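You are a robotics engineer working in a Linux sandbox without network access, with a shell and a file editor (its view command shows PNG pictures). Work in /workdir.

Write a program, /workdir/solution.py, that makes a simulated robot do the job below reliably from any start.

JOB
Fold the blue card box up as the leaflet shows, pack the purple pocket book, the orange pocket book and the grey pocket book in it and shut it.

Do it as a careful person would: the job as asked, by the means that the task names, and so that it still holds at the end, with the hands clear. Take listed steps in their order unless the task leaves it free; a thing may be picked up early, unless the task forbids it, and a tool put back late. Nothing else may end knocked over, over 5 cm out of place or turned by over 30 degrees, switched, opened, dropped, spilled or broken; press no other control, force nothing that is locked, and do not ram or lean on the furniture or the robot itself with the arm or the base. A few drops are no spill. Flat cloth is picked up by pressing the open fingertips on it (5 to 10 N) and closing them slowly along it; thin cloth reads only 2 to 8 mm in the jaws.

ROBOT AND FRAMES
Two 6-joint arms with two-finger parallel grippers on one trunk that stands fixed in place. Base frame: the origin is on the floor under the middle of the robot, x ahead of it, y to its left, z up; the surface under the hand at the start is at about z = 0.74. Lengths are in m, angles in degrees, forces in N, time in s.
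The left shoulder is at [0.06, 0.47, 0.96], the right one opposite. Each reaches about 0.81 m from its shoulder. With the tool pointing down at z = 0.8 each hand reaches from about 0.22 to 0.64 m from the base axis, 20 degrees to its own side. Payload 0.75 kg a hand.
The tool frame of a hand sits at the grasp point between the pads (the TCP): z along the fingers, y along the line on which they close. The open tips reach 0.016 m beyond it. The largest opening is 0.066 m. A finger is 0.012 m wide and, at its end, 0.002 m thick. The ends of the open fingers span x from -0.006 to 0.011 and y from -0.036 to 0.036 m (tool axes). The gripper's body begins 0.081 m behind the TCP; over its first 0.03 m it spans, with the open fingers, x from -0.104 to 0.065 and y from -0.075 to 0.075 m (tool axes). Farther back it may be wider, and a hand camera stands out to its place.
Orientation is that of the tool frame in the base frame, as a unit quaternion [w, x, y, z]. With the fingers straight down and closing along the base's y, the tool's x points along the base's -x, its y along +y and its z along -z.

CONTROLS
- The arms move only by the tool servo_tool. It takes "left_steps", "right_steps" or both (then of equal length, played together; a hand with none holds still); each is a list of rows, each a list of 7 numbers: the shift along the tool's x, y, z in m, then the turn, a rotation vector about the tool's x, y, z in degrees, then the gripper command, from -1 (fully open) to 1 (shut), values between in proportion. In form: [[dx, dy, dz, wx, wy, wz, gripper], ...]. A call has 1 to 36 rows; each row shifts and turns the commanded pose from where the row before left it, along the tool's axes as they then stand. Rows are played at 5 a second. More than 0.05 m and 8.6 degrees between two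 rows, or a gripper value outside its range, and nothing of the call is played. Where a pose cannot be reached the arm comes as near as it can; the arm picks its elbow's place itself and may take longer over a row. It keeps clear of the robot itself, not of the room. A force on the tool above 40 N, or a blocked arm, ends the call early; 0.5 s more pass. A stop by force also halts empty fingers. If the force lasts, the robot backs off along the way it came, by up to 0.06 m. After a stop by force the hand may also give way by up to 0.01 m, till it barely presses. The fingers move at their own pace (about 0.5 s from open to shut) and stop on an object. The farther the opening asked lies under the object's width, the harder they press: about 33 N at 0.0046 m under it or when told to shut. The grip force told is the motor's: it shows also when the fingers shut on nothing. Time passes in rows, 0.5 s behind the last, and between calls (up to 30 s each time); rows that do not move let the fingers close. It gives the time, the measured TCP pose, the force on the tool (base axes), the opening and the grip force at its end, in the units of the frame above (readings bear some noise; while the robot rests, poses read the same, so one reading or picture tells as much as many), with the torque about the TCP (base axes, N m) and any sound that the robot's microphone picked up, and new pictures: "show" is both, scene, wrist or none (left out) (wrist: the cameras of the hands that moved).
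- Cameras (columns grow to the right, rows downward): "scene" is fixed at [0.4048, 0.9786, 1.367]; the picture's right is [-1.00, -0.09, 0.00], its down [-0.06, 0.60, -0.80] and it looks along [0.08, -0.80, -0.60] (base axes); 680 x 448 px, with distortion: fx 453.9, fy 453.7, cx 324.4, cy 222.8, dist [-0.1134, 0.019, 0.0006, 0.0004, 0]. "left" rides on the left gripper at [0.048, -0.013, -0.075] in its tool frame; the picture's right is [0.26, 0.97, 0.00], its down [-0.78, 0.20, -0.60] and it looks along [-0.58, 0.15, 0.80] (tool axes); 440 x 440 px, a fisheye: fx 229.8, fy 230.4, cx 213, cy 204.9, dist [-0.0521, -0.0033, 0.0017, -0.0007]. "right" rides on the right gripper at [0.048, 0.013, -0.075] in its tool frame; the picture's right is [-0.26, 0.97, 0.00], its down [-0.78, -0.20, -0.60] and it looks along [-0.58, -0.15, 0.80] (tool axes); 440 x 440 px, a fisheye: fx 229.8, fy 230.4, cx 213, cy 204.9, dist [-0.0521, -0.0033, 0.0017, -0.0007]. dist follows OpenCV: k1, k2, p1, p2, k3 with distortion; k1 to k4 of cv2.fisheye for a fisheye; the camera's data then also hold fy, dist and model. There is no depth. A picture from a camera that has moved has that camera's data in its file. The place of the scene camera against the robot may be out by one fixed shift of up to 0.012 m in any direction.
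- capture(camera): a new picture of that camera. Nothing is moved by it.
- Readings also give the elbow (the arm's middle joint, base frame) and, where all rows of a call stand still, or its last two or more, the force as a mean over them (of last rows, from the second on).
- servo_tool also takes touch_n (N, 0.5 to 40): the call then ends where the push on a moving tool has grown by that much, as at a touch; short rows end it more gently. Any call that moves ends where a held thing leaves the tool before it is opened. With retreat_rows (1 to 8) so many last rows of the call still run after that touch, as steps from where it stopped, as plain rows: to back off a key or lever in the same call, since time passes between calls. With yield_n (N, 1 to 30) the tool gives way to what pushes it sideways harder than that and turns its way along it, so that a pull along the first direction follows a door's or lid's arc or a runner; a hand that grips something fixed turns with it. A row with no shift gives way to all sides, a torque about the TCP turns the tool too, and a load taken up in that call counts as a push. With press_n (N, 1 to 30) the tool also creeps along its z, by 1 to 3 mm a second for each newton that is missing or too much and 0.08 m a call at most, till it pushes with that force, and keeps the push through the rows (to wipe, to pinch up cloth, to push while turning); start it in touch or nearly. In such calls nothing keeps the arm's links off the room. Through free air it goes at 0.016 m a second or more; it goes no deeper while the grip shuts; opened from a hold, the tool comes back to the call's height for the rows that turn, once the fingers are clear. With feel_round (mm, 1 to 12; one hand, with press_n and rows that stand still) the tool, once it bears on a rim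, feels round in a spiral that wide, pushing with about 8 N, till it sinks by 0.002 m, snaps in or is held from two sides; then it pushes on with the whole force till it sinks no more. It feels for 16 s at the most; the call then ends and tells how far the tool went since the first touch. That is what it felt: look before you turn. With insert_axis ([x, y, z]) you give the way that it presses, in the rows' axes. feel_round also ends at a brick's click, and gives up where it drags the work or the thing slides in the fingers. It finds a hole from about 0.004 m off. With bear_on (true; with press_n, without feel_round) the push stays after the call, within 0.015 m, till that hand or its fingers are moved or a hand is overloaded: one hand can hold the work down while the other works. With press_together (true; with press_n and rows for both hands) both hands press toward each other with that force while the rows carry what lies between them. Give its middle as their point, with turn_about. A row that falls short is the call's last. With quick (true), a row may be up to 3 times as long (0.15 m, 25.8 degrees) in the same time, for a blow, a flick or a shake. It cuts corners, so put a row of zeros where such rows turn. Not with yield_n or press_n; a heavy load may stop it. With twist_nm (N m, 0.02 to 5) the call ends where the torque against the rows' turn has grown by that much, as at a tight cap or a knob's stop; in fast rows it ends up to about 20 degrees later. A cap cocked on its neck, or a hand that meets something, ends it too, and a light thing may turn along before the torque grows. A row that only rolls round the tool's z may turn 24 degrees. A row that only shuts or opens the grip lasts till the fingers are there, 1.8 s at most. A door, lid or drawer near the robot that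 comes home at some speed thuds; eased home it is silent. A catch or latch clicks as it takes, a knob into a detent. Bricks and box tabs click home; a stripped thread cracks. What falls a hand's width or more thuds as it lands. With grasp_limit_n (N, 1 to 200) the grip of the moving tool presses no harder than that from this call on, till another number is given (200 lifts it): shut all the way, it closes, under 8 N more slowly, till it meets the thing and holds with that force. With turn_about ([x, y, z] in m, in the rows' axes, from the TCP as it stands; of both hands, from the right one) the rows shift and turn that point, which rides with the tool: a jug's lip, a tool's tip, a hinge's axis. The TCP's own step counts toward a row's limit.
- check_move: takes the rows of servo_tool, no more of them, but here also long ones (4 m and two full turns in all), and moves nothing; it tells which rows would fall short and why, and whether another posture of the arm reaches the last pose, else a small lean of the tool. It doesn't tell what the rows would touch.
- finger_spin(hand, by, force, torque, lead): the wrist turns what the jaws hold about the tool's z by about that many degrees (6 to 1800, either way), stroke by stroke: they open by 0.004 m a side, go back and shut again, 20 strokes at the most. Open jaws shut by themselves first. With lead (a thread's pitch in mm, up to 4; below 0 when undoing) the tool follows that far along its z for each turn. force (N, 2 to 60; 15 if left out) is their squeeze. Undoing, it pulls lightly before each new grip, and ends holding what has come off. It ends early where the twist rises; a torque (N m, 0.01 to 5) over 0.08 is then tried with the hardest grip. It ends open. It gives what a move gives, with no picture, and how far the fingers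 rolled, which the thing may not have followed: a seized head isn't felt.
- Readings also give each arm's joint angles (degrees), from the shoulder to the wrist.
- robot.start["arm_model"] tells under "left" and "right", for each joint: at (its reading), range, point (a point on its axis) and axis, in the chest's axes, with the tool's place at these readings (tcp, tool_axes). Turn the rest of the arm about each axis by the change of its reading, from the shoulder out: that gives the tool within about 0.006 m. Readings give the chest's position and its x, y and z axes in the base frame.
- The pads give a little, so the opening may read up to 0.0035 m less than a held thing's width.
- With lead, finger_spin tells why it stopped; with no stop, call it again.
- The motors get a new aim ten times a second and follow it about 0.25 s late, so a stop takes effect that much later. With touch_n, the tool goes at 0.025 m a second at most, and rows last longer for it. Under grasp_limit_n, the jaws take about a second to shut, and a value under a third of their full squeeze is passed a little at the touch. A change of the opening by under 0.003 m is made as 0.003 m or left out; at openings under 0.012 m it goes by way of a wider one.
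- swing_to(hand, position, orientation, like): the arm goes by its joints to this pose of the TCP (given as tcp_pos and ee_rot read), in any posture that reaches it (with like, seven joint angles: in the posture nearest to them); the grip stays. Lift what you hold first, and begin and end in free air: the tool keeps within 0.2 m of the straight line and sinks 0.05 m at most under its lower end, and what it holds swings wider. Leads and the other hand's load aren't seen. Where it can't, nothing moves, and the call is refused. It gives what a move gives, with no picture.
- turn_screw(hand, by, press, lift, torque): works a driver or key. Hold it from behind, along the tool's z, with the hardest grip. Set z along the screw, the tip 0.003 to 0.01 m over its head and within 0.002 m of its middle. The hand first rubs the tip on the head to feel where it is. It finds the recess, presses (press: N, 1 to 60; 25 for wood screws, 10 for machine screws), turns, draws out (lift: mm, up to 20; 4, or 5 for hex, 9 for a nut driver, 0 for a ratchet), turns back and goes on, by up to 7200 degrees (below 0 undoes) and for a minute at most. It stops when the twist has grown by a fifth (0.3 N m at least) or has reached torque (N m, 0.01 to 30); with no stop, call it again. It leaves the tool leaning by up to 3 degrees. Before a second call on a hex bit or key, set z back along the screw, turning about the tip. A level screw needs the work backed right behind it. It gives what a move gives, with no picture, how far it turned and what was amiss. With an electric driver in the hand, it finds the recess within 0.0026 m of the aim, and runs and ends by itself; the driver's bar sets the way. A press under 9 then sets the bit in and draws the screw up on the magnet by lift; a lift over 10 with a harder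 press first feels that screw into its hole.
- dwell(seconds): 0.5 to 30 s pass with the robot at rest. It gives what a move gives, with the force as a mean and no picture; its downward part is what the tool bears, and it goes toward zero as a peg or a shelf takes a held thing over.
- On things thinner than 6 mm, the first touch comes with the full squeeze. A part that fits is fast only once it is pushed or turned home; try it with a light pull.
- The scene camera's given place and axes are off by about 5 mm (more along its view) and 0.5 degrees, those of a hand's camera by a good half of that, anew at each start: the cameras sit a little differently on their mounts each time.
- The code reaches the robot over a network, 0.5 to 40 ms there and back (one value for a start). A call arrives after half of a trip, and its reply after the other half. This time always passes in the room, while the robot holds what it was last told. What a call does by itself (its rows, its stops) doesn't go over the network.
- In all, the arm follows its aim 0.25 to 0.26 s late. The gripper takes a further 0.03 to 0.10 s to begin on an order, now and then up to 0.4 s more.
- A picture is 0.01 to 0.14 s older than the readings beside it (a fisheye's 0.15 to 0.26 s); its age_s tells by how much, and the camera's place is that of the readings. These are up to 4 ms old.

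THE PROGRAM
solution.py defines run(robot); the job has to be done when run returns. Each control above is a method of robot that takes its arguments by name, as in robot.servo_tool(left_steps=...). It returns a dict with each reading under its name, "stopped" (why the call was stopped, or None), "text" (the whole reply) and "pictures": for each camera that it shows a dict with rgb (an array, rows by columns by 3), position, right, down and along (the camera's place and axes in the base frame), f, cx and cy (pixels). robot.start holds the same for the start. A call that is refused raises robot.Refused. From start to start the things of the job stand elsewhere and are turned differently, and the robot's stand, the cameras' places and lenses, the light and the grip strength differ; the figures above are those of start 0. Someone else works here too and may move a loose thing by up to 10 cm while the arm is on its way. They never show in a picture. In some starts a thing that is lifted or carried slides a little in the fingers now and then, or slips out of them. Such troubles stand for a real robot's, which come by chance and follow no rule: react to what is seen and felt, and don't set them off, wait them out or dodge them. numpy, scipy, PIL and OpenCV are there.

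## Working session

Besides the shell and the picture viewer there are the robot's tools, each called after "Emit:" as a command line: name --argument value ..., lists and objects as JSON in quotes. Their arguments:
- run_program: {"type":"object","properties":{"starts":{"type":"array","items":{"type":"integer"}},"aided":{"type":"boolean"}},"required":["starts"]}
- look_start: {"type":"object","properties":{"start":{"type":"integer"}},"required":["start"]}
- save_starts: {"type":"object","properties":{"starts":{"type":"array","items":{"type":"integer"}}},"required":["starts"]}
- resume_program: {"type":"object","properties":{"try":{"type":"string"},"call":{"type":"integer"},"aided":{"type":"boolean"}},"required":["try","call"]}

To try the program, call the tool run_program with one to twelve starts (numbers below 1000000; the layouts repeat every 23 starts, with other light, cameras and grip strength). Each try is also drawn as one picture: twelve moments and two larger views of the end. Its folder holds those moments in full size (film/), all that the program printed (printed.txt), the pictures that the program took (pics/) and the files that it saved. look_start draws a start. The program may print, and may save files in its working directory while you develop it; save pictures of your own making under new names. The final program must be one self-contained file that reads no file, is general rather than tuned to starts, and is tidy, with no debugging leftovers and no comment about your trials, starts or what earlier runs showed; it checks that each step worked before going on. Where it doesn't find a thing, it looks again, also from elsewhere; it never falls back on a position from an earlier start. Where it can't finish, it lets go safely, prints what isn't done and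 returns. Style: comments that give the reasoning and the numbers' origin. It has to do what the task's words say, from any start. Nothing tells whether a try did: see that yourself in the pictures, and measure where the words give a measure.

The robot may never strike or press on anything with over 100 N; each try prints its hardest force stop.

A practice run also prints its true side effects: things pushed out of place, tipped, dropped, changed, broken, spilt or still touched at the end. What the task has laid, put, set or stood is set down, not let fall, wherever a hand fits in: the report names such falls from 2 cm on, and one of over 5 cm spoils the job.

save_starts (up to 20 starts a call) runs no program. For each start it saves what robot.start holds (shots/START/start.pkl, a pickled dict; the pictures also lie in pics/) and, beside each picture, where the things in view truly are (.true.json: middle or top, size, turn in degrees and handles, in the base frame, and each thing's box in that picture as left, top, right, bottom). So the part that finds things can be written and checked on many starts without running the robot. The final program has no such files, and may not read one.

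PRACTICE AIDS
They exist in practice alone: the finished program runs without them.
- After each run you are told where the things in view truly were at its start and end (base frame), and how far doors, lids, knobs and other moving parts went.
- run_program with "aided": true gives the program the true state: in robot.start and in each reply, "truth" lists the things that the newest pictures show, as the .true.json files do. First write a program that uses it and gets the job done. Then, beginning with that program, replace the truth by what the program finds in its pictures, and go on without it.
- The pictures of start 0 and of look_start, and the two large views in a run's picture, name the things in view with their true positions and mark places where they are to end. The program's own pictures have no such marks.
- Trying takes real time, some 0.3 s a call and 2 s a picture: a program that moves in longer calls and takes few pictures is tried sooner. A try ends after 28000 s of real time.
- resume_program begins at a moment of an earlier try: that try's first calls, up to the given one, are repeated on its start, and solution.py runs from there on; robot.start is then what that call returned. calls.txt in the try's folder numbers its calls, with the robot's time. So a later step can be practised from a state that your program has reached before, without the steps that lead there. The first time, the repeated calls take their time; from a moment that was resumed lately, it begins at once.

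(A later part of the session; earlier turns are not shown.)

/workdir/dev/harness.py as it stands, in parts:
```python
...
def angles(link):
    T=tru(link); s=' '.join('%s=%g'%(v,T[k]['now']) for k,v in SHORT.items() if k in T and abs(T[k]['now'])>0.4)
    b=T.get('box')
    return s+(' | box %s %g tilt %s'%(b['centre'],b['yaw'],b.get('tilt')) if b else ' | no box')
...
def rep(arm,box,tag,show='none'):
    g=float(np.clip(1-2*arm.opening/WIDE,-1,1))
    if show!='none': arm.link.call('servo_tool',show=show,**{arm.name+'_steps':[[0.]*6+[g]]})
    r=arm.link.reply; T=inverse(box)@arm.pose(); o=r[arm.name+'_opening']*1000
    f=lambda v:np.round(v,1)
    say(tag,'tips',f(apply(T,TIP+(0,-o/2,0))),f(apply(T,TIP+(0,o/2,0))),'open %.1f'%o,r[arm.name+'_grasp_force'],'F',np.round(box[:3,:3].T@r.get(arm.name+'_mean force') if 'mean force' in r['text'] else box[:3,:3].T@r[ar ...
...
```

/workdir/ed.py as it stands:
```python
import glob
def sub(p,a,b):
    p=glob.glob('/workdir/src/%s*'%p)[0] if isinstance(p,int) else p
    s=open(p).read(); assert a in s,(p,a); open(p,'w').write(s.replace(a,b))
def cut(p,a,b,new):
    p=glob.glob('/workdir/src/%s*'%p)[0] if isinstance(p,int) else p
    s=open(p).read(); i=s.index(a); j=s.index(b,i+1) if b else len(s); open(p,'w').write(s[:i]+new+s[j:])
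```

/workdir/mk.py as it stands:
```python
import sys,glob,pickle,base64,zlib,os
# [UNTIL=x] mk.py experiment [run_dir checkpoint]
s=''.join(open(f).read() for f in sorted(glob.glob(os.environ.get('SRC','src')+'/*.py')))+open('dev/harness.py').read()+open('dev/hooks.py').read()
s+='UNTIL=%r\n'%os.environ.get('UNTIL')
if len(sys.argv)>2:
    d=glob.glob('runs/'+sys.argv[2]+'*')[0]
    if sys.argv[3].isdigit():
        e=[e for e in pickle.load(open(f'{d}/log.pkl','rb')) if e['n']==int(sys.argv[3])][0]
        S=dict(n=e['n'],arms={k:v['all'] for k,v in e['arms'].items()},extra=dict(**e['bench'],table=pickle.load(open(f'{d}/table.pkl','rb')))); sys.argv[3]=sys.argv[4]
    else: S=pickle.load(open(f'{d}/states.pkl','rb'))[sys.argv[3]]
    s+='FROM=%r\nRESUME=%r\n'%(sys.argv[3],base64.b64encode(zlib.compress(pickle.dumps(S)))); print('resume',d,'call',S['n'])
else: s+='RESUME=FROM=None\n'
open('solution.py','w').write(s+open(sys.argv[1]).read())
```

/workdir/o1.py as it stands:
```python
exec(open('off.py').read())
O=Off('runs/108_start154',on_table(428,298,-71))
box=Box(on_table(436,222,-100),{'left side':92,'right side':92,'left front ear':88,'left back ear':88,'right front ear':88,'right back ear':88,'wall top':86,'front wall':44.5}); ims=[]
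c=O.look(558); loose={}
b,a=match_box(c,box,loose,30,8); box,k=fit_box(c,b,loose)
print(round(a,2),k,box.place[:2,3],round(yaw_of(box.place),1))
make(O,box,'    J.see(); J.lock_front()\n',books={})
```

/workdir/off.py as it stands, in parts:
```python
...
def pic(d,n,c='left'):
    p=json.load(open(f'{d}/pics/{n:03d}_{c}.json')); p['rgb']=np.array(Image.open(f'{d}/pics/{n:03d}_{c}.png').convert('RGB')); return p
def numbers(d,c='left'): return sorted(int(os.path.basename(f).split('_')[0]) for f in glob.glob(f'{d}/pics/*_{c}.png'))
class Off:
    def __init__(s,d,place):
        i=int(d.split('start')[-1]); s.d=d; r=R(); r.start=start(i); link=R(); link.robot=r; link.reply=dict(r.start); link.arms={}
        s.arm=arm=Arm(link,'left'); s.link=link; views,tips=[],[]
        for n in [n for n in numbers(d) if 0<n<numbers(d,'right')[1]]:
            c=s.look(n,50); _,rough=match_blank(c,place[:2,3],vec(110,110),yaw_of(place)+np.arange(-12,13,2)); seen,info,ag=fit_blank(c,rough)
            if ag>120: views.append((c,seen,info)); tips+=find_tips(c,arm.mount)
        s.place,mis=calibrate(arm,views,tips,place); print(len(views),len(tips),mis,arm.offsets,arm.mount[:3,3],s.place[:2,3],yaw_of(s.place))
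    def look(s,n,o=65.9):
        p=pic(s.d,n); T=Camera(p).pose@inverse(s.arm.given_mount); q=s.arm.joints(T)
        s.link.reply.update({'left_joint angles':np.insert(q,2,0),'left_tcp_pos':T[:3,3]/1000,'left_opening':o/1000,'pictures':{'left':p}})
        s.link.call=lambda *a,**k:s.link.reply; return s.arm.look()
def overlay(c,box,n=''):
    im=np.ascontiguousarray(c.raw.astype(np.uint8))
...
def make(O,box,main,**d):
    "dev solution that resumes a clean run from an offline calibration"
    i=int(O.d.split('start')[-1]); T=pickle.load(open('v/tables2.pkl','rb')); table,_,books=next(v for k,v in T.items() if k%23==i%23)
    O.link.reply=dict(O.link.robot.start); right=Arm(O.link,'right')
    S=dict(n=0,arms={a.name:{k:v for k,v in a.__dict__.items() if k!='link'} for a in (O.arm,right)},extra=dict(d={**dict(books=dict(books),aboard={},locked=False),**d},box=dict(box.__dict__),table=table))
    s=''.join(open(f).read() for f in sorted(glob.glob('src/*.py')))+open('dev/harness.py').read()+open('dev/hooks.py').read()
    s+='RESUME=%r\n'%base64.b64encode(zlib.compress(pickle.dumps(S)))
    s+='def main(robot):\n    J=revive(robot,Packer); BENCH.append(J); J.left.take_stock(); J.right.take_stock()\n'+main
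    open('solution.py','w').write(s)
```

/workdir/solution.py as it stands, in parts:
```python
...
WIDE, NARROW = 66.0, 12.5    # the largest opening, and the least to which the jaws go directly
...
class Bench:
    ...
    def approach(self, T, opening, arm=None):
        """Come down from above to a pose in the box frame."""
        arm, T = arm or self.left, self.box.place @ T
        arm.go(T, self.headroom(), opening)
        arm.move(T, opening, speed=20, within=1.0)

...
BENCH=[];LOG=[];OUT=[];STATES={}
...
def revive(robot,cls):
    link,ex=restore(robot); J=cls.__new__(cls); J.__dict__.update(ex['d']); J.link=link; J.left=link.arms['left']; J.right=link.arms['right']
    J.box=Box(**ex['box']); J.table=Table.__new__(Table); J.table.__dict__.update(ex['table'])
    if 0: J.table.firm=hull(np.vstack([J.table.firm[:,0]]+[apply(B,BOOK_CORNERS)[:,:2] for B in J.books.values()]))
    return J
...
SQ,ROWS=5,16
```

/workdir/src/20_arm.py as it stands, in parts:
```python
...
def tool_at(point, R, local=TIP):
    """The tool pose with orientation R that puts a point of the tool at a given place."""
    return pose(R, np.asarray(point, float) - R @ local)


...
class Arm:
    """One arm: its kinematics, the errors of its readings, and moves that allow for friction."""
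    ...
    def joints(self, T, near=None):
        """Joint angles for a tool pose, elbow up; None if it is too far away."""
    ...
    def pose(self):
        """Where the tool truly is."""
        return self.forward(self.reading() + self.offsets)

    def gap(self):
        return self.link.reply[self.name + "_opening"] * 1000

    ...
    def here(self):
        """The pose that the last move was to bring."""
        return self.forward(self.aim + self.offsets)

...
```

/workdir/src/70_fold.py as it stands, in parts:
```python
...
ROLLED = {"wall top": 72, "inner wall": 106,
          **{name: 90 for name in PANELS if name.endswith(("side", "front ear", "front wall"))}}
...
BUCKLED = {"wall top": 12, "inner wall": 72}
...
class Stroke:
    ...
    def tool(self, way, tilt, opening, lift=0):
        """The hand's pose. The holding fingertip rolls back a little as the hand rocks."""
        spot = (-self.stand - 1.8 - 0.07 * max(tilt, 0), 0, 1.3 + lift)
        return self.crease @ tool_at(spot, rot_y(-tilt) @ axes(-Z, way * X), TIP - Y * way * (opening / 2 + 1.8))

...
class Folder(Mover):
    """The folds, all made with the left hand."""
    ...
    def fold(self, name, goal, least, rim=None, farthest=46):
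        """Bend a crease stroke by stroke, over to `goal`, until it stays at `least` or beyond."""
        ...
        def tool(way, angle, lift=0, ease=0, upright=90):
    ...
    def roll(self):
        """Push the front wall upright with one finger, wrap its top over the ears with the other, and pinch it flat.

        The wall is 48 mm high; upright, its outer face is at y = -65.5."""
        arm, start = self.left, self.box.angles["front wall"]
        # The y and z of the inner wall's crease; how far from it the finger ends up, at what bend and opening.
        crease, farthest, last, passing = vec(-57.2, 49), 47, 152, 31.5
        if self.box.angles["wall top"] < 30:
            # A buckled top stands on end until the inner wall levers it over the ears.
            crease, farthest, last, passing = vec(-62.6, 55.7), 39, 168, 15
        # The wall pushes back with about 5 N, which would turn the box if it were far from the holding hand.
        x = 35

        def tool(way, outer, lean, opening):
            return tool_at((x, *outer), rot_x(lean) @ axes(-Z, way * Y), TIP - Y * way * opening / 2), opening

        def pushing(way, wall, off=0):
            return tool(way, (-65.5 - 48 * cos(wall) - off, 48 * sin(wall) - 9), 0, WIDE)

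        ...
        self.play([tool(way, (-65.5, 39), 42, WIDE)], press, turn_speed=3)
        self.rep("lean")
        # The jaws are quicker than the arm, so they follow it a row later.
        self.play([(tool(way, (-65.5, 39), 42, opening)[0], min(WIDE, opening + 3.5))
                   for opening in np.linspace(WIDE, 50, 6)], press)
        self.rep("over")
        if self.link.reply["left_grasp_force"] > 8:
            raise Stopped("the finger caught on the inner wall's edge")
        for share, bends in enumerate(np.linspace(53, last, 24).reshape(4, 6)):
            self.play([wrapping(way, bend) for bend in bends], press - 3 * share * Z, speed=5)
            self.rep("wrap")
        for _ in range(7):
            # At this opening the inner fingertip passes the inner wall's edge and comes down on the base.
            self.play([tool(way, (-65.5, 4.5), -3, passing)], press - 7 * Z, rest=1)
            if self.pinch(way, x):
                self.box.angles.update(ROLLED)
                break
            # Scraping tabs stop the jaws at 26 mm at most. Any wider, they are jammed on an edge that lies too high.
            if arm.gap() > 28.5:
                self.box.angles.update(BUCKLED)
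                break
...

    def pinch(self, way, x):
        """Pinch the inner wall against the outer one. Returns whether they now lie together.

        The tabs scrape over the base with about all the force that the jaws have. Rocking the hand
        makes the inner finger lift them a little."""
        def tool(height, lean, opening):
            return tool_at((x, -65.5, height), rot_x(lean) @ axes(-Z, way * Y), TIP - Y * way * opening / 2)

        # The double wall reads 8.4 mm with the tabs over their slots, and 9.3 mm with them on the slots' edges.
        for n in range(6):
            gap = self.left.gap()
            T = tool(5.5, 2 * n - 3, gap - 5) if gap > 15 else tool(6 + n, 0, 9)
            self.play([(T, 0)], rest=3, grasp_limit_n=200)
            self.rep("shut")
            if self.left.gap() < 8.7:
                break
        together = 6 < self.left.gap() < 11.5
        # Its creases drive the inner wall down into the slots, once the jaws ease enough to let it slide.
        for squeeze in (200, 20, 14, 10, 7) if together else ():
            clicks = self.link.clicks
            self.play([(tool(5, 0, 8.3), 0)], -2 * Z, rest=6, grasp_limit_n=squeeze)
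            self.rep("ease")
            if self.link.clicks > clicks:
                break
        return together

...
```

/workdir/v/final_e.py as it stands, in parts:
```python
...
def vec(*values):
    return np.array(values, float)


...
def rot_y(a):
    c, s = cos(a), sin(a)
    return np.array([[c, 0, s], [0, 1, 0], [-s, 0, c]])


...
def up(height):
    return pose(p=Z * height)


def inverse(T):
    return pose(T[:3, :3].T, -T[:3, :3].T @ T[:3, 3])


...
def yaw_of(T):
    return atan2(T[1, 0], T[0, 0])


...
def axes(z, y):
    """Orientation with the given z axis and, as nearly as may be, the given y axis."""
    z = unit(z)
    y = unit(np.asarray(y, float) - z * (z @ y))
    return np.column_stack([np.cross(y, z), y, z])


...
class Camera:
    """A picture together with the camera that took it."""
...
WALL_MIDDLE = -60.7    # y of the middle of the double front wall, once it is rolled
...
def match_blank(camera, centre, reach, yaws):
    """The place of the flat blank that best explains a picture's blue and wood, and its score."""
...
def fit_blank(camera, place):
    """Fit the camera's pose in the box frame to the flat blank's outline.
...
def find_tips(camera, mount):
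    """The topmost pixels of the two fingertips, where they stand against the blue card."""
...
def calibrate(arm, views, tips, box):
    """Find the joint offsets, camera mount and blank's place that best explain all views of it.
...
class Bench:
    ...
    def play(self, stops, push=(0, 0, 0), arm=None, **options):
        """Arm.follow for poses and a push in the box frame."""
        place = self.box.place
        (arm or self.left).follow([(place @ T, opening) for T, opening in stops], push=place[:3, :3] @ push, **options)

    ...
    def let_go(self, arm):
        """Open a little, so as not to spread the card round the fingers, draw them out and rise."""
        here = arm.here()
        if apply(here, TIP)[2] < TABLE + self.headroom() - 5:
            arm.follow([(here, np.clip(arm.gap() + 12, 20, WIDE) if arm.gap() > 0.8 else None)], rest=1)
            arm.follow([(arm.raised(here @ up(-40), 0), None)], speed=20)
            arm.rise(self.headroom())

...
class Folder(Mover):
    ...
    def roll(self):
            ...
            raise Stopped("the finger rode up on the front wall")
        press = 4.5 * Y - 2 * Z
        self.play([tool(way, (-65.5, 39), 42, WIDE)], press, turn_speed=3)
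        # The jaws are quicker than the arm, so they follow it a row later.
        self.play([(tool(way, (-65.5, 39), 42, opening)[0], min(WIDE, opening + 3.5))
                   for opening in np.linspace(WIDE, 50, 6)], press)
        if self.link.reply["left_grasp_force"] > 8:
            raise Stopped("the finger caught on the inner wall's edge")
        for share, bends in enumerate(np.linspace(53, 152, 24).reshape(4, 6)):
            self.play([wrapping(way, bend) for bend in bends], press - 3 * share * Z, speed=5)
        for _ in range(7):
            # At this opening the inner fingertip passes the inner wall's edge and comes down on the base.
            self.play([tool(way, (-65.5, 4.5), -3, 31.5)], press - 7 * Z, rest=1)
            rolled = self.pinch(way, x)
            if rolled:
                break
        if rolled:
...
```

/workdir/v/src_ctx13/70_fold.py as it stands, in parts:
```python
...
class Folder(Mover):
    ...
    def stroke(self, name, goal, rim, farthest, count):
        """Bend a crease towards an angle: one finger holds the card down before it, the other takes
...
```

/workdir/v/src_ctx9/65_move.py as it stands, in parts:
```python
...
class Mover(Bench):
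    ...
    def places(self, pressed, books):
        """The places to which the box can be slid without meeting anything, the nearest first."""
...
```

```bash
cd /workdir && cat > e1.py <<'E'
from ed import *
cut(70,'        # The y and z of the inner wall','        # The wall pushes back','''        # The y and z of the inner wall's crease, and how far from it the finger ends up. A buckled top stands on end.
        buckled = self.box.angles["wall top"] < 30
        crease, farthest = (vec(-62.6, 55.7), 39) if buckled else (vec(-57.2, 49), 47)
''')
sub(70,'np.linspace(53, last, 24)','np.linspace(53, 152, 24)')
cut(70,'        for _ in range(7):\n            # At this opening','    def pinch(','''        if buckled:
            self.level_top(way, x)
        elif arm.gap() > 35:
            # The jaws were to close to 31 mm; they jam on the inner wall's edge if that hangs too high.
            self.box.angles.update(BUCKLED)
        else:
            for _ in range(7):
                # At this opening the inner fingertip passes the inner wall's edge and comes down on the base.
                self.play([tool(way, (-65.5, 4.5), -3, 31.5)], press - 7 * Z, rest=1)
                if self.pinch(way, x):
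                    self.box.angles.update(ROLLED)
                    break
        self.let_go(arm)

    def level_top(self, way, x):
        """Pinch the wall, which levers a buckled top part way over the ears, and let the right hand press it level."""
        def pinching(lean):
            return tool_at((x, WALL_MIDDLE, 18), rot_y(lean) @ axes(-Z, way * Y)), 0

        self.play([pinching(0)], rest=5, grasp_limit_n=200)
        self.rep("high")
        # The left hand eases its grip, so that the inner wall can slide, and leans out of the right one's way.
        self.play([pinching(0), pinching(-35)], turn_speed=3, grasp_limit_n=7)
        self.rep("away")
        holding = inverse(self.box.place) @ self.right.here()
        ridge = tool_at((90, WALL_MIDDLE + 2, 54), holding[:3, :3])
        self.play([(up(20) @ holding, 0), (up(14) @ ridge, 0), (ridge, 0)], arm=self.right, speed=6)
        for force in (10, 18, 25):
            self.play([(up(-3) @ ridge, 0)], -force * Z, arm=self.right, rest=2)
            self.rep("level", arm=self.right)
        self.box.angles.update(ROLLED)

''')
sub('off.py','''        s.arm=arm=Arm(link,'left'); s.link=link; views,tips=[],[]
        for n in [n for n in numbers(d) if 0<n<numbers(d,'right')[1]]:
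            c=s.look(n,50); _,rough=match_blank(c,place[:2,3],vec(110,110),yaw_of(place)+np.arange(-12,13,2)); seen,info,ag=fit_blank(c,rough)
            if ag>120: views.append((c,seen,info)); tips+=find_tips(c,arm.mount)
        s.place,mis=calibrate(arm,views,tips,place); print(len(views),len(tips),mis,arm.offsets,arm.mount[:3,3],s.place[:2,3],yaw_of(s.place))
    def look(s,n,o=65.9):
        p=pic(s.d,n); T=Camera(p).pose@inverse(s.arm.given_mount); q=s.arm.joints(T)
        s.link.reply.update({'left_joint angles':np.insert(q,2,0),'left_tcp_pos':T[:3,3]/1000,'left_opening':o/1000,'pictures':{'left':p}})
        s.link.call=lambda *a,**k:s.link.reply; return s.arm.look()
''','''        s.arm,s.right=arms=Arm(link,'left'),Arm(link,'right'); s.link=link; places=[]
        for arm in arms:
            views,tips=[],[]
            for n in numbers(d,arm.name)[1:9]:
                c=s.look(n,50,arm); _,rough=match_blank(c,place[:2,3],vec(110,110),yaw_of(place)+np.arange(-12,13,2)); seen,info,ag=fit_blank(c,rough)
                if ag>120: views.append((c,seen,info)); tips+=find_tips(c,arm.mount)
            place,mis=calibrate(arm,views,tips,place); places.append(place); print(len(views),len(tips),mis,arm.offsets,place[:2,3],yaw_of(place))
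        levers=[np.radians(np.cross(Z,T[:3,3]-arm.shoulder))[:2] for arm,T in zip(arms,places)]
        turns=np.linalg.solve(np.column_stack([levers[0],-levers[1]]),(places[1]-places[0])[:2,3])
        for arm,turn in zip(arms,turns): arm.offsets[0]+=arm.sign*turn
    def look(s,n,o=65.9,arm=None):
        arm=arm or s.arm; a=arm.name; p=pic(s.d,n,a); T=Camera(p).pose@inverse(arm.given_mount); q=arm.joints(T)
        s.link.reply.update({a+'_joint angles':np.insert(q,2,0),a+'_tcp_pos':T[:3,3]/1000,a+'_opening':o/1000,'pictures':{a:p}})
        s.link.call=lambda *a,**k:s.link.reply; return arm.look()
''')
sub('off.py',"O.link.reply=dict(O.link.robot.start); right=Arm(O.link,'right')","right=O.right")
E
PYTHONPATH=. python3 e1.py && python3 o1.py
```

```text
7 14 0.7299089940431808 [ 0.01  0.12 -0.27 -4.11 -0.65 -2.73] [435.12 308.4 ] -70.68066717340905
8 1 0.9148505567730878 [ 0.04  0.11  0.62 -4.75 -1.9   3.07] [450.09 283.75] -72.72166152608614
0.97 172 [423.81 202.08] -103.3
```

Emit:
resume_program --try "108_start154" --call 505 --aided true

```text
start 154: the program ran to its end; ended at 1303 s after 249 calls; force stops 2, the hardest at 47 N; side effects: type was pushed out of place; type was pushed out of place; book box roll is still touched; book box inner is still touched; picture: runs/121_start154/film.png
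truly, at the start (base frame, m): blue card box middle [0.428, 0.298, 0.741], turned -71.0 degrees; purple pocket book middle [0.341, 0.031, 0.748], turned 13.0 degrees; blue card box inside top [0.43, 0.299, 0.743], turned -71.0 degrees; orange pocket book middle [0.505, 0.063, 0.748], turned -110.0 degrees; grey pocket book middle [0.333, -0.239, 0.748], turned -87.0 degrees; letter i block middle [0.279, -0.06, 0.752], turned -82.0 degrees; blue card box right front ear middle [0.384, 0.146, 0.741], turned to -0.0 degrees (shut 90.0, open 0.0); blue card box right side middle [0.47, 0.174, 0.741], turned to 0.0 degrees (shut 90.0, open 0.0); blue card box left side middle [0.386, 0.422, 0.741], turned to 0.0 degrees (shut 90.0, open 0.0); blue card box left back ear middle [0.47, 0.45, 0.741], turned to 0.0 degrees (shut 90.0, open 0.0); letter r block middle [0.517, -0.214, 0.752], turned -90.0 degrees; blue card box back wall middle [0.512, 0.326, 0.741], turned to -0.0 degrees (shut 90.0, open 0.0); blue card box left front ear middle [0.301, 0.393, 0.741], turned to -0.0 degrees (shut 90.0, open 0.0); blue card box left lid wing middle [0.555, 0.467, 0.741], turned to 0.0 degrees (shut 90.0, open 0.0); blue card box inner wall middle [0.293, 0.253, 0.741], turned to -0.0 degrees (shut 90.0, open 0.0); blue card box wall top middle [0.318, 0.262, 0.741], turned to -0.0 degrees (shut 90.0, open 0.0)
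truly, at the end (base frame, m): blue card box middle [0.337, -0.492, 0.896], turned -103.0 degrees; purple pocket book middle [0.341, 0.017, 0.748], turned 4.0 degrees; blue card box inside top [0.339, -0.492, 0.896], turned -103.0 degrees; orange pocket book middle [0.349, -0.097, 0.748], turned -119.0 degrees; grey pocket book middle [0.333, -0.239, 0.748], turned -87.0 degrees; blue card box right front ear middle [0.285, -0.491, 0.983], turned to 87.9 degrees (shut 90.0, open 0.0); blue card box right side middle [0.334, -0.536, 0.996], turned to 89.9 degrees (shut 90.0, open 0.0); blue card box wall top middle [0.28, -0.421, 0.937], turned to 38.6 degrees (shut 90.0, open 0.0); blue card box inner wall middle [0.303, -0.428, 0.936], turned to 77.5 degrees (shut 90.0, open 0.0); blue card box front wall middle [0.28, -0.443, 0.921], turned to 56.8 degrees (shut 90.0, open 0.0); blue card box right back ear middle [0.392, -0.549, 0.963], turned to 87.6 degrees (shut 90.0, open 0.0); blue card box back wall middle [0.415, -0.532, 0.881], turned to 2.3 degrees (shut 90.0, open 0.0); blue card box left side middle [0.363, -0.415, 0.824], turned to 91.8 degrees (shut 90.0, open 0.0); blue card box left back ear middle [0.413, -0.46, 0.834], turned to 86.6 degrees (shut 90.0, open 0.0); blue card box right lid wing middle [0.476, -0.635, 0.965], turned to 0.7 degrees (shut 90.0, open 0.0); blue card box lid middle [0.489, -0.566, 0.869], turned to 2.1 degrees (shut 90.0, open 0.0)
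truly, parts that move: blue card box right front ear turns from 90 (shut) to 0 (open) degrees: -0 at the start, -0 to 97.6 on the way, 87.9 at the end; blue card box right side turns from 90 (shut) to 0 (open) degrees: 0 at the start, 0 to 92 on the way, 89.9 at the end; blue card box left side turns from 90 (shut) to 0 (open) degrees: 0 at the start, 0 to 92 on the way, 91.8 at the end; blue card box left back ear turns from 90 (shut) to 0 (open) degrees: 0 at the start, 0 to 87 on the way, 86.6 at the end; blue card box back wall turns from 90 (shut) to 0 (open) degrees: -0 at the start, -0.8 to 2.3 on the way, 2.3 at the end; blue card box left front ear turns from 90 (shut) to 0 (open) degrees: -0 at the start, -0 to 97.5 on the way, 88.7 at the end; blue card box left lid wing turns from 90 (shut) to 0 (open) degrees: 0 at the start, 0 to 1.9 on the way, 1.9 at the end; blue card box inner wall turns from 90 (shut) to 0 (open) degrees: -0 at the start, -0 to 135.1 on the way, 77.5 at the end
EXC
```

```bash
cd /workdir && cat $(ls -td runs/*/ | head -1)out.txt | sed -e 's/LBE=[^ ]* //; s/RBE=[^ ]* //; s/tilt.*//; s/LFE=[^ ]* //; s/RFE=[^ ]* //' | cut -c1-200 | head -70
```

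```text
#2 see 0.99 169 err [ 3.4 -0. ] -1.4 rs+4 fw-8 wt+74 iw-69 LS=91.9 RS=87.8 FW=52.2 WT=12 IW=68.6 | box [0.424, 0.205, 0.742] -102 
#2 checkpoint front
#14 hold tips [89.7 22.4 46.4] [89.7 22.4 46.4] open 0.0 25.1 F [ 4. -3. 21.] RS=88 FW=52.2 WT=12 IW=68.6 | box [0.424, 0.205, 0.741] -102 
#24 push tips [ 36.6 -65.3  38.5] [36.6  0.6 38.8] open 65.9 0.8 F [-3. -9.  1.] LS=91.9 RS=88.1 FW=89.5 WT=12 IW=68.6 | box [0.424, 0.205, 0.742] -102 
#25 lean tips [ 36.7 -67.4  37.9] [ 36.5 -18.   81.6] open 66.0 1.5 F [ 1. -1.  1.] LS=91.9 RS=88.3 FW=84.4 WT=12 IW=68.6 | box [0.425, 0.205, 0.742] -102 
#26 over tips [ 34.8 -65.9  38.2] [ 34.6 -26.2  73.6] open 53.2 0.6 F [-0. -2.  4.] LS=91.9 RS=87.1 FW=85 WT=12 IW=68.6 RW=0.5 | box [0.426, 0.205, 0.741] -103 
#27 wrap tips [ 34.4 -64.4  37.7] [ 34.7 -19.   59.7] open 50.5 0.7 F [-3. -6.  1.] LS=91.9 RS=87.1 FW=88.1 WT=12 IW=78.9 RW=0.5 | box [0.427, 0.205, 0.742] -103 
#28 wrap tips [ 34.4 -64.5  37.2] [ 34.6 -16.9  41.8] open 47.8 2.0 F [-3. -6.  3.] LS=91.9 RS=87.1 FW=87.8 WT=13.5 IW=93.9 RW=0.5 | box [0.427, 0.205, 0.741] -103 
#29 wrap tips [ 34.7 -64.5  21.6] [ 34.7 -23.2  21.3] open 41.3 1.1 F [-1. -1.  1.] LS=91.9 RS=87.3 FW=88.7 WT=15.9 IW=110.2 RW=0.5 | box [0.427, 0.205, 0.741] -103 
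#30 wrap tips [ 34.4 -62.7  10.6] [ 33.8 -26.5  10.9] open 36.2 27.4 F [ 1.  3. 10.] LS=91.9 RS=88.1 FW=85.5 WT=10.7 IW=121.5 RW=0.5 | box [0.429, 0.204, 0.742] -103 
#40 see 0.99 198 err [3.6 0.6] -1.3 rs+4 iw-7 LS=91.9 RS=88.3 FW=52.5 IW=78.8 RW=0.5 | box [0.447, 0.2, 0.742] -101 
#40 checkpoint rolled
#40 checkpoint front
#40 slide [446.48 196.64] -103
#48 slide [446.48 196.64] -103
#59 slide [446.48 166.64] -103
#71 see 0.99 175 err [3.5 0.1] -1.3 rs+2 iw-7 LS=91.9 RS=89.7 FW=52.1 WT=11.1 IW=78.6 | box [0.449, 0.171, 0.742] -101 
#71 slide [433.14 167.26] -103
#86 see 0.99 175 err [ 3.5 -0.2] -1.2 rs+2 iw-7 LS=91.9 RS=89.6 FW=51.9 WT=11.1 IW=78.6 | box [0.439, 0.17, 0.742] -100 
#98 hold tips [89.3 23.8 46.4] [89.3 23.8 46.4] open 0.0 25.1 F [ 5. -3. 19.] RS=90.3 FW=51.9 WT=11.1 IW=78.6 RW=0.5 | box [0.439, 0.17, 0.741] -100 
#107 push tips [ 36.7 -65.   39.4] [37.1  1.  39.6] open 66.0 0.4 F [ -5. -12.   2.] LS=91.9 RS=91.8 FW=90.5 WT=11.1 IW=78.6 RW=0.5 | box [0.439, 0.17, 0.741] -100 
#108 lean tips [ 37.3 -64.5  39. ] [ 37.3 -15.5  83.2] open 66.0 0.6 F [ 1. -2.  4.] LS=91.9 RS=91.9 FW=89.9 WT=11.1 IW=78.6 RW=0.5 | box [0.44, 0.17, 0.741] -101 
#109 over tips [ 34.5 -64.   39. ] [ 34.7 -24.2  75.4] open 53.9 0.6 F [-1. -2.  3.] LS=91.9 RS=91.8 FW=89 WT=11.1 IW=78.6 RW=0.5 | box [0.441, 0.17, 0.741] -101 
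#110 wrap tips [ 34.4 -63.9  38.8] [ 34.8 -24.8  67.4] open 48.5 1.1 F [ 1. -3. -4.] LS=91.9 RS=91.8 FW=88.9 WT=11.1 IW=78.6 RW=0.5 | box [0.441, 0.17, 0.741] -101 
#111 wrap tips [ 34.4 -63.1  38.2] [ 34.4 -22.5  49.5] open 42.2 1.8 F [-4. -7.  2.] LS=91.9 RS=91.8 FW=90.5 WT=13.3 IW=90.4 RW=0.5 | box [0.442, 0.17, 0.741] -101 
#112 wrap tips [ 34.4 -63.8  31.9] [ 34.5 -29.2  32. ] open 34.6 0.4 F [-1. -1.  5.] LS=91.9 RS=91.8 FW=90 WT=16.9 IW=114.2 RW=0.5 | box [0.442, 0.17, 0.741] -101 
#114 wrap tips [ 34.  -61.4  21.4] [ 34.1 -39.4  21.6] open 22.0 1.4 F [1. 2. 5.] LS=91.9 RS=91.8 FW=90.3 WT=19.9 IW=135.1 RW=0.5 | box [0.444, 0.169, 0.741] -101 
#115 high tips [ 34.9 -64.6  20.9] [ 34.9 -52.5  21. ] open 12.1 25.0 F [ 4.  7. -1.] LS=91.9 RS=91.9 FW=90.7 WT=40.6 IW=129.8 RW=0.5 | box [0.439, 0.171, 0.742] -100 
#116 away tips [ 37.1 -65.1  23.3] [ 37.1 -52.3  23.5] open 12.8 6.5 F [-0.  1.  8.] LS=91.9 RS=91.9 FW=90.6 WT=43.5 IW=127 RW=0.5 | box [0.439, 0.169, 0.741] -100 
#118 level tips [ 78.1 -48.9  85.8] [ 78.1 -48.9  85.8] open 0.0 24.4 F [ 0. -0.  2.] LS=91.9 RS=91.9 FW=90.6 WT=44 IW=126.7 | box [0.439, 0.169, 0.742] -100 
#119 level tips [ 83.5 -52.4  68.5] [ 83.5 -52.4  68.5] open 0.0 25.3 F [-0.  0.  2.] LS=91.9 RS=91.9 FW=90.6 WT=44.1 IW=126.6 | box [0.439, 0.169, 0.742] -100 
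#120 level tips [ 86.9 -53.7  56.1] [ 86.9 -53.7  56.1] open 0.0 24.6 F [1. 0. 7.] LS=91.9 RS=91.9 FW=90.6 WT=44.9 IW=126.2 | box [0.439, 0.169, 0.742] -100 
#130 see 0.99 218 err [3.7 0.1] -1.1 ls-2 fw-19 wt+48 iw+26 LS=91.9 RS=89.9 FW=52.6 WT=23.7 IW=79.8 RW=0.5 | box [0.438, 0.175, 0.742] -98 
#130 checkpoint rolled
#132 the left arm was stopped in row 7 (left hand): the force on the tool passed its limit at 47 N (the readings are from after the stop); the commanded pose is now the measured one
#138 see 0.98 123 err [3.7 1.1] -1.5 ls-2 rfe+2 fw-13 wt+27 iw+26 LS=91.8 RS=89.9 FW=49.9 WT=23.9 IW=79.8 | box [0.446, 0.168, 0.742] -98 
#140 the left arm was stopped in row 7 (left hand): the force on the tool passed its limit at 47 N (the readings are from after the stop); the commanded pose is now the measured one
#146 see 0.99 122 err [3.2 0.3] -1.6 ls-2 lfe+2 rfe+2 fw-6 wt+5 iw+26 LS=91.7 RS=89.9 FW=46.3 WT=23.9 IW=79.8 | box [0.453, 0.161, 0.742] -97 
#146 slide [407.93 173.15] -98
#161 see 0.99 152 err [1.9 0.5] -1.6 ls-2 rfe+3 fw-6 wt+5 iw+26 LS=91.9 RS=89.7 FW=46.2 WT=23.8 IW=79.6 | box [0.413, 0.176, 0.742] -95 
#171 front wall top 45 d=5 O=35.2 tips [13.7  3.3 24.8] [-8.9  3.4  3.6] open 31.0 0.1 F [ 8. -3. 19.] LS=91.4 RS=88.9 FW=90.8 WT=26.2 IW=64.1 | box [0.422, 0.171, 0.741] -95 
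#179 see 0.99 189 err [ 3.1 -0.3] -1.3 lfe+2 rfe+2 fw-3 iw+42 LS=91.4 RS=88.9 FW=48.9 IW=64.5 RW=0.7 | box [0.41, 0.174, 0.742] -95 
#179 checkpoint front
#179 slide [409.61 170.78] -97
#190 slide [409.61 170.78] -97
#216 hold tips [86.1 22.7 46.4] [86.1 22.7 46.4] open 0.0 25.0 F [ 1. -1. 21.] RS=91 FW=48.9 IW=64.5 RW=0.7 | box [0.411, 0.176, 0.741] -95 
#222 push tips [ 37.  -64.8  39.5] [37.1  1.2 39.9] open 66.0 1.2 F [-5. -9.  2.] LS=91.9 RS=91.3 FW=90.5 IW=64.5 RW=0.7 | box [0.411, 0.176, 0.741] -95 
#223 lean tips [ 36.8 -64.8  38.5] [ 36.1 -15.8  82.7] open 66.0 0.5 F [ 1. -2.  2.] LS=91.9 RS=91.3 FW=89.4 IW=64.5 RW=0.7 | box [0.411, 0.176, 0.741] -96 
#224 over tips [ 35.6 -63.3  39.9] [ 35.2 -23.9  75.9] open 53.4 0.8 F [ 1. -1.  3.] LS=91.9 RS=91.2 FW=90.1 IW=64.5 RW=0.7 | box [0.413, 0.176, 0.741] -96 
#225 wrap tips [ 33.4 -64.7  38.4] [ 33.6 -25.6  66.7] open 48.2 1.4 F [ 0. -3. -3.] LS=91.9 RS=91.2 FW=87.8 IW=64.5 RW=0.7 | box [0.413, 0.176, 0.741] -96 
#226 wrap tips [ 33.1 -63.4  37.5] [ 33.1 -22.3  48.8] open 42.6 1.0 F [-4. -7.  2.] LS=91.9 RS=91.2 FW=90.1 IW=81.5 RW=0.7 | box [0.413, 0.176, 0.741] -96 
#227 wrap tips [ 33.6 -63.8  31.5] [ 33.5 -30.6  31.5] open 33.2 1.0 F [-1. -2.  5.] LS=91.9 RS=91.2 FW=90 IW=104.7 RW=0.7 | box [0.413, 0.176, 0.741] -96 
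#228 wrap tips [ 33.2 -63.6  19.8] [ 33.1 -43.2  19.8] open 20.4 2.8 F [ 2. -0.  6.] LS=91.9 RS=91.2 FW=90.1 IW=125.8 RW=0.7 | box [0.413, 0.176, 0.741] -96 
#229 high tips [ 33.6 -62.4  19.5] [ 33.7 -52.9  19.5] open 9.5 24.0 F [ 4.  7. -3.] LS=92 RS=91.4 FW=90.7 IW=125.3 RW=0.7 | box [0.414, 0.176, 0.742] -96 
#230 away tips [ 34.9 -62.9  20.4] [ 35.  -53.1  20.6] open 9.8 8.3 F [-0. -0.  4.] LS=91.9 RS=91.5 FW=90.6 IW=122.1 RW=0.7 | box [0.414, 0.176, 0.741] -96 
#232 level tips [ 87.3 -52.4  55.4] [ 87.3 -52.4  55.4] open 0.0 24.6 F [0. 1. 4.] LS=91.9 RS=91.5 FW=90.6 IW=121.8 | box [0.413, 0.175, 0.742] -97 
#233 level tips [ 87.4 -52.5  54.9] [ 87.4 -52.5  54.9] open 0.0 25.4 F [ 2. -0. 13.] LS=91.9 RS=91.5 FW=90.6 IW=121.4 RW=0.7 | box [0.413, 0.175, 0.742] -97 
#234 level tips [ 87.2 -52.1  54.5] [ 87.2 -52.1  54.5] open 0.0 25.4 F [ 2. -1. 23.] LS=91.9 RS=91.5 FW=90.5 IW=120.6 RW=0.7 | box [0.413, 0.175, 0.742] -97 
#244 see -201.12 0 err [-594.4 -145.9] 10.9 ls-2 fw+33 wt+33 iw+28 bw-2 lid-2 LS=91.8 RS=89.9 FW=56.8 WT=38.6 IW=77.5 BW=2.3 LID=2.1 RW=0.7 | box [0.337, -0.492, 0.896] -103 
#244 see -59.52 0 err [-540.    0.] -13.1 ls-2 fw+33 wt+33 iw+28 bw-2 lid-2 LS=91.8 RS=89.9 FW=56.8 WT=38.6 IW=77.5 BW=2.3 LID=2.1 RW=0.7 | box [0.337, -0.492, 0.896] -103 
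#246 see -211.40 0 err [-581.8 -191.6] 15.4 ls-2 fw+33 wt+33 iw+28 bw-2 lid-2 lw-2 LS=91.8 RS=89.9 FW=56.8 WT=38.6 IW=77.5 BW=2.3 LID=2.1 LW=1.9 RW=0.7 | box [0.337, -0.492, 0.896] -103 
#246 see -42.76 0 err [-673.7 -412.6] 85.4 ls-2 fw+33 wt+33 iw+28 bw-2 lid-2 lw-2 LS=91.8 RS=89.9 FW=56.8 WT=38.6 IW=77.5 BW=2.3 LID=2.1 LW=1.9 RW=0.7 | box [0.337, -0.492, 0.896] -103 
#249 see -201.58 0 err [-587.5 -182.1] 14.5 ls-2 fw+33 iw+28 bw-2 lid-2 lw-2 LS=91.8 RS=89.9 FW=56.8 IW=77.5 BW=2.3 LID=2.1 LW=1.9 RW=0.7 | box [0.337, -0.492, 0.896] -103 
#249 see -41.12 0 err [-541.7  -35.2] -25.5 ls-2 fw+33 iw+28 bw-2 lid-2 lw-2 LS=91.8 RS=89.9 FW=56.8 IW=77.5 BW=2.3 LID=2.1 LW=1.9 RW=0.7 | box [0.337, -0.492, 0.896] -103 
#249 Traceback (most recent call last):
  File "solution.py", line 2444, in run
    try: main(robot)
         ~~~~^^^^^^^
  File "solution.py", line 2499, in main
    J.see(); J.lock_front()
```

```bash
cd /workdir && cp src/70_fold.py v/70_level_top.py && cp v/src_ctx17/70_fold.py src/70_fold.py && diff -r src v/src_ctx17; cat > dev/f4.py <<'E'
def main(robot):
    J=revive(robot,Packer); BENCH.append(J)
    _rock=Folder.rock
    def rock(self, stroke, way, squeeze): return _rock(self,stroke,way,SQ if stroke.flat else LOW)
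    def take_edge(self, stroke, way):
        self.approach(stroke.tool(way, 0, WIDE, 4), WIDE)
        self.play([(stroke.tool(way, 0, WIDE), None)], speed=1.5)
        self.play([(stroke.tool(way, 0, WIDE), None)], -11 * Z)
        self.play([stroke.pinching(way, 0)], -11 * Z, rest=6, grasp_limit_n=LOW)
        self.play([stroke.pinching(way, 0)], -21 * Z)
        self.rep("taken", stroke.crease)
    Folder.rock=rock; Folder.take_edge=take_edge
    try: J.fold("wall top", 143, 81, "inner wall", 36)
    finally: print('\n'.join(re.sub(r'LS=.*RBE=\S*|\| box.*|.[fb]e.\d+','',l) for l in OUT))
E
python3 mk.py dev/f4.py 113 ears; echo "SQ,LOW=11,2" >> solution.py
```

```text
diff -r src/20_arm.py v/src_ctx17/20_arm.py
129,130d128
<             # By check_move, the hand meets its own arm's foot only this near it and with the elbow folded this far.
<             foot = max(np.hypot(*(hand - self.shoulder).T[:2]).min() - 113, 148 - q[2])
134c132
<             room = min(room, stand, foot, *(read - JOINT_MIN), *(JOINT_MAX - read), q[2] - 20, q[4] - 12)
---
>             room = min(room, stand, *(read - JOINT_MIN), *(JOINT_MAX - read), q[2] - 20, q[4] - 12)
resume runs/113_start154 call 360
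```

Emit:
resume_program --try "113_start154" --call 360 --aided true

```text
start 154: the program ran to its end; ended at 767 s after 77 calls; force stops 0; side effects: none; picture: runs/122_start154/film.png
truly, at the start (base frame, m): blue card box middle [0.428, 0.298, 0.741], turned -71.0 degrees; purple pocket book middle [0.341, 0.031, 0.748], turned 13.0 degrees; blue card box inside top [0.43, 0.299, 0.743], turned -71.0 degrees; orange pocket book middle [0.505, 0.063, 0.748], turned -110.0 degrees; grey pocket book middle [0.333, -0.239, 0.748], turned -87.0 degrees; letter i block middle [0.279, -0.06, 0.752], turned -82.0 degrees; blue card box right front ear middle [0.384, 0.146, 0.741], turned to -0.0 degrees (shut 90.0, open 0.0); blue card box right side middle [0.47, 0.174, 0.741], turned to 0.0 degrees (shut 90.0, open 0.0); blue card box left side middle [0.386, 0.422, 0.741], turned to 0.0 degrees (shut 90.0, open 0.0); blue card box left back ear middle [0.47, 0.45, 0.741], turned to 0.0 degrees (shut 90.0, open 0.0); letter r block middle [0.517, -0.214, 0.752], turned -90.0 degrees; blue card box back wall middle [0.512, 0.326, 0.741], turned to -0.0 degrees (shut 90.0, open 0.0); blue card box left front ear middle [0.301, 0.393, 0.741], turned to -0.0 degrees (shut 90.0, open 0.0); blue card box left lid wing middle [0.555, 0.467, 0.741], turned to 0.0 degrees (shut 90.0, open 0.0); blue card box inner wall middle [0.293, 0.253, 0.741], turned to -0.0 degrees (shut 90.0, open 0.0); blue card box wall top middle [0.318, 0.262, 0.741], turned to -0.0 degrees (shut 90.0, open 0.0)
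truly, at the end (base frame, m): blue card box middle [0.431, 0.304, 0.742], turned -58.0 degrees; purple pocket book middle [0.341, 0.031, 0.748], turned 13.0 degrees; blue card box inside top [0.433, 0.305, 0.743], turned -58.0 degrees; orange pocket book middle [0.348, -0.097, 0.748], turned 151.0 degrees; grey pocket book middle [0.333, -0.239, 0.748], turned -87.0 degrees; blue card box inner wall middle [0.333, 0.243, 0.772], turned to 1.5 degrees (shut 90.0, open 0.0); blue card box right front ear middle [0.419, 0.206, 0.765], turned to 88.1 degrees (shut 90.0, open 0.0); blue card box left front ear middle [0.338, 0.336, 0.765], turned to 87.8 degrees (shut 90.0, open 0.0); blue card box right side middle [0.487, 0.214, 0.766], turned to 91.9 degrees (shut 90.0, open 0.0); blue card box front wall middle [0.356, 0.257, 0.741], turned to 0.0 degrees (shut 90.0, open 0.0); blue card box wall top middle [0.335, 0.245, 0.745], turned to 82.4 degrees (shut 90.0, open 0.0); blue card box left side middle [0.376, 0.394, 0.766], turned to 91.9 degrees (shut 90.0, open 0.0); blue card box right back ear middle [0.525, 0.269, 0.765], turned to 88.6 degrees (shut 90.0, open 0.0); blue card box left back ear middle [0.443, 0.403, 0.765], turned to 87.1 degrees (shut 90.0, open 0.0); blue card box back wall middle [0.506, 0.35, 0.742], turned to -0.1 degrees (shut 90.0, open 0.0); blue card box lid middle [0.577, 0.394, 0.741], turned to 0.1 degrees (shut 90.0, open 0.0)
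truly, parts that move: blue card box right front ear turns from 90 (shut) to 0 (open) degrees: -0 at the start, -0 to 88.2 on the way, 88.1 at the end; blue card box right side turns from 90 (shut) to 0 (open) degrees: 0 at the start, 0 to 91.9 on the way, 91.9 at the end; blue card box left side turns from 90 (shut) to 0 (open) degrees: 0 at the start, 0 to 91.9 on the way, 91.9 at the end; blue card box left back ear turns from 90 (shut) to 0 (open) degrees: 0 at the start, 0 to 87.2 on the way, 87.1 at the end; blue card box back wall turns from 90 (shut) to 0 (open) degrees: -0 at the start, -0.1 to -0 on the way, -0.1 at the end; blue card box left front ear turns from 90 (shut) to 0 (open) degrees: -0 at the start, -0 to 88.1 on the way, 87.8 at the end; blue card box left lid wing turns from 90 (shut) to 0 (open) degrees: 0 at the start, 0 to 0 on the way, 0 at the end; blue card box inner wall turns from 90 (shut) to 0 (open) degrees: -0 at the start, -1.2 to 15 on the way, 1.5 at the end
#369 over 0.3
#369 met 1.4 tips [53.2  2.   0.2] [-12.3   1.2   6. ] open 65.8 0.1 F [ 2. -4.  0.]  
#377 wall top -1.7 o=65.4 O=63.5 tips [46.5  1.5 24.4] [-12.6   1.2   2.3] open 63.1 6.8 F [11. -9. 28.]  WT=15.4 IW=14.7 
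#378 wall top top 45 d=12 O=59.4 tips [28.9  1.2 43.8] [-12.7   1.3   3.1] open 58.2 8.4 F [ 8. -8. 27.]  WT=44.1 IW=15 
#386 see 0.99 185 err [ 4.2 -2.3] -1.2    WT=20.7 IW=-1.2 
#392 taken tips [48.5  0.5  1.9] [-10.1   0.3   2.3] open 58.6 3.6 F [ 3. -2. 20.]  WT=20.4 IW=-1.1 
#393 wall top top 45 d=10 O=52.3 tips [27.6 -0.2 37.7] [-7.1  0.5  3.1] open 49.0 3.1 F [10. -9. 25.]  WT=60.2 IW=12.6 
#401 see 0.99 185 err [ 4.4 -2. ] -1.4    WT=31.5 IW=1 
#409 taken tips [42.8  2.5  2.1] [-15.    2.3   2.4] open 57.8 3.5 F [ 0. -2. 20.]  WT=31.6 IW=1 
#410 wall top top 45 d=15 O=44.6 tips [ 8.2  2.  24.7] [-14.3   2.1   3.3] open 31.0 0.0 F [ 7. -3. 14.]  WT=96.3 IW=11.3 
#411 closed g=141 end=12.5 tips [-6.1  2.1 10.8] [-14.2   2.1   2.7] open 11.5 0.1 F [10. -6. 24.]  WT=126.1 IW=6.5 
#419 see 0.99 197 err [ 2.8 -1.1] -1.1    WT=73.2 IW=1.5 
#427 taken tips [ 7.9 -0.2  1.9] [-33.9  -0.2   2.2] open 41.8 1.5 F [-0. -2. 23.]  WT=78.3 IW=1.9 
#428 wall top top 35 d=36 O=28.1 tips [-1.8 -0.6 24.8] [-34.   -0.5   2.7] open 39.0 0.1 F [ 9. -8. 23.]  WT=108.1 IW=4.4 
#429 closed g=143 end=22.4 tips [-15.9  -0.4  15. ] [-33.6  -0.3   2.7] open 21.6 0.0 F [ 9. -8. 23.]  WT=139.2 IW=7.4 
#437 see 0.99 213 err [ 3.3 -0.9] -1.1    WT=82.4 IW=1.5
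```

```bash
cd /workdir && ls && ls runs | tail -20 && wc -l src/*.py && diff -r src v/src_ctx17
```

```text
L.py
ag.py
bi.py
bk.py
cam.py
cs.py
ct.py
ct2.py
cv1.py
dev
dr.py
dr2.py
dr3.py
dr4.py
ds.py
e1.py
e2.py
e3.py
e4.py
e5.py
ed.py
fin.py
fin0.py
fin1.py
fit0.py
fit1.py
fit2.py
fit3.py
fit4.py
fit5.py
fl.py
fl2.py
fm.py
fs.py
idfit.py
idfit2.py
idfit3.py
kfit.py
lf.py
mg.py
mk.py
mk_all.sh
mk_rand.sh
mock.py
mv.py
o.py
o.sh
o1.py
o2.py
off.py
ov.py
pics
ps.py
ro.py
runs
rv.py
sheet.py
shots
sl.py
solution.py
sp.py
src
src_old
st.py
start0
t1.py
t2.py
t3.py
t4.py
t5.py
t6.py
t7.py
t8.py
tb.py
tc.py
tm.py
tr.py
v
vw.py
w1.py
w10.py
w2.py
w3.py
w4.py
w5.py
w6.py
w7.py
w8.py
w9.py
108_start156
108_start157
108_start158
108_start159
108_start160
108_start161
108_start162
110_start153
111_start153
112_start154
113_start154
114_start154
115_start154
116_start154
117_start154
118_start154
119_start154
120_start154
121_start154
122_start154
   154 src/10_base.py
   357 src/20_arm.py
    66 src/30_cam.py
    83 src/35_box.py
   152 src/40_blank.py
    88 src/45_books.py
   210 src/50_survey.py
   253 src/60_bench.py
   332 src/65_move.py
   453 src/70_fold.py
   209 src/75_pack.py
    22 src/90_run.py
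  2379 total
diff -r src/20_arm.py v/src_ctx17/20_arm.py
129,130d128
<             # By check_move, the hand meets its own arm's foot only this near it and with the elbow folded this far.
<             foot = max(np.hypot(*(hand - self.shoulder).T[:2]).min() - 113, 148 - q[2])
134c132
<             room = min(room, stand, foot, *(read - JOINT_MIN), *(JOINT_MAX - read), q[2] - 20, q[4] - 12)
---
>             room = min(room, stand, *(read - JOINT_MIN), *(JOINT_MAX - read), q[2] - 20, q[4] - 12)
```

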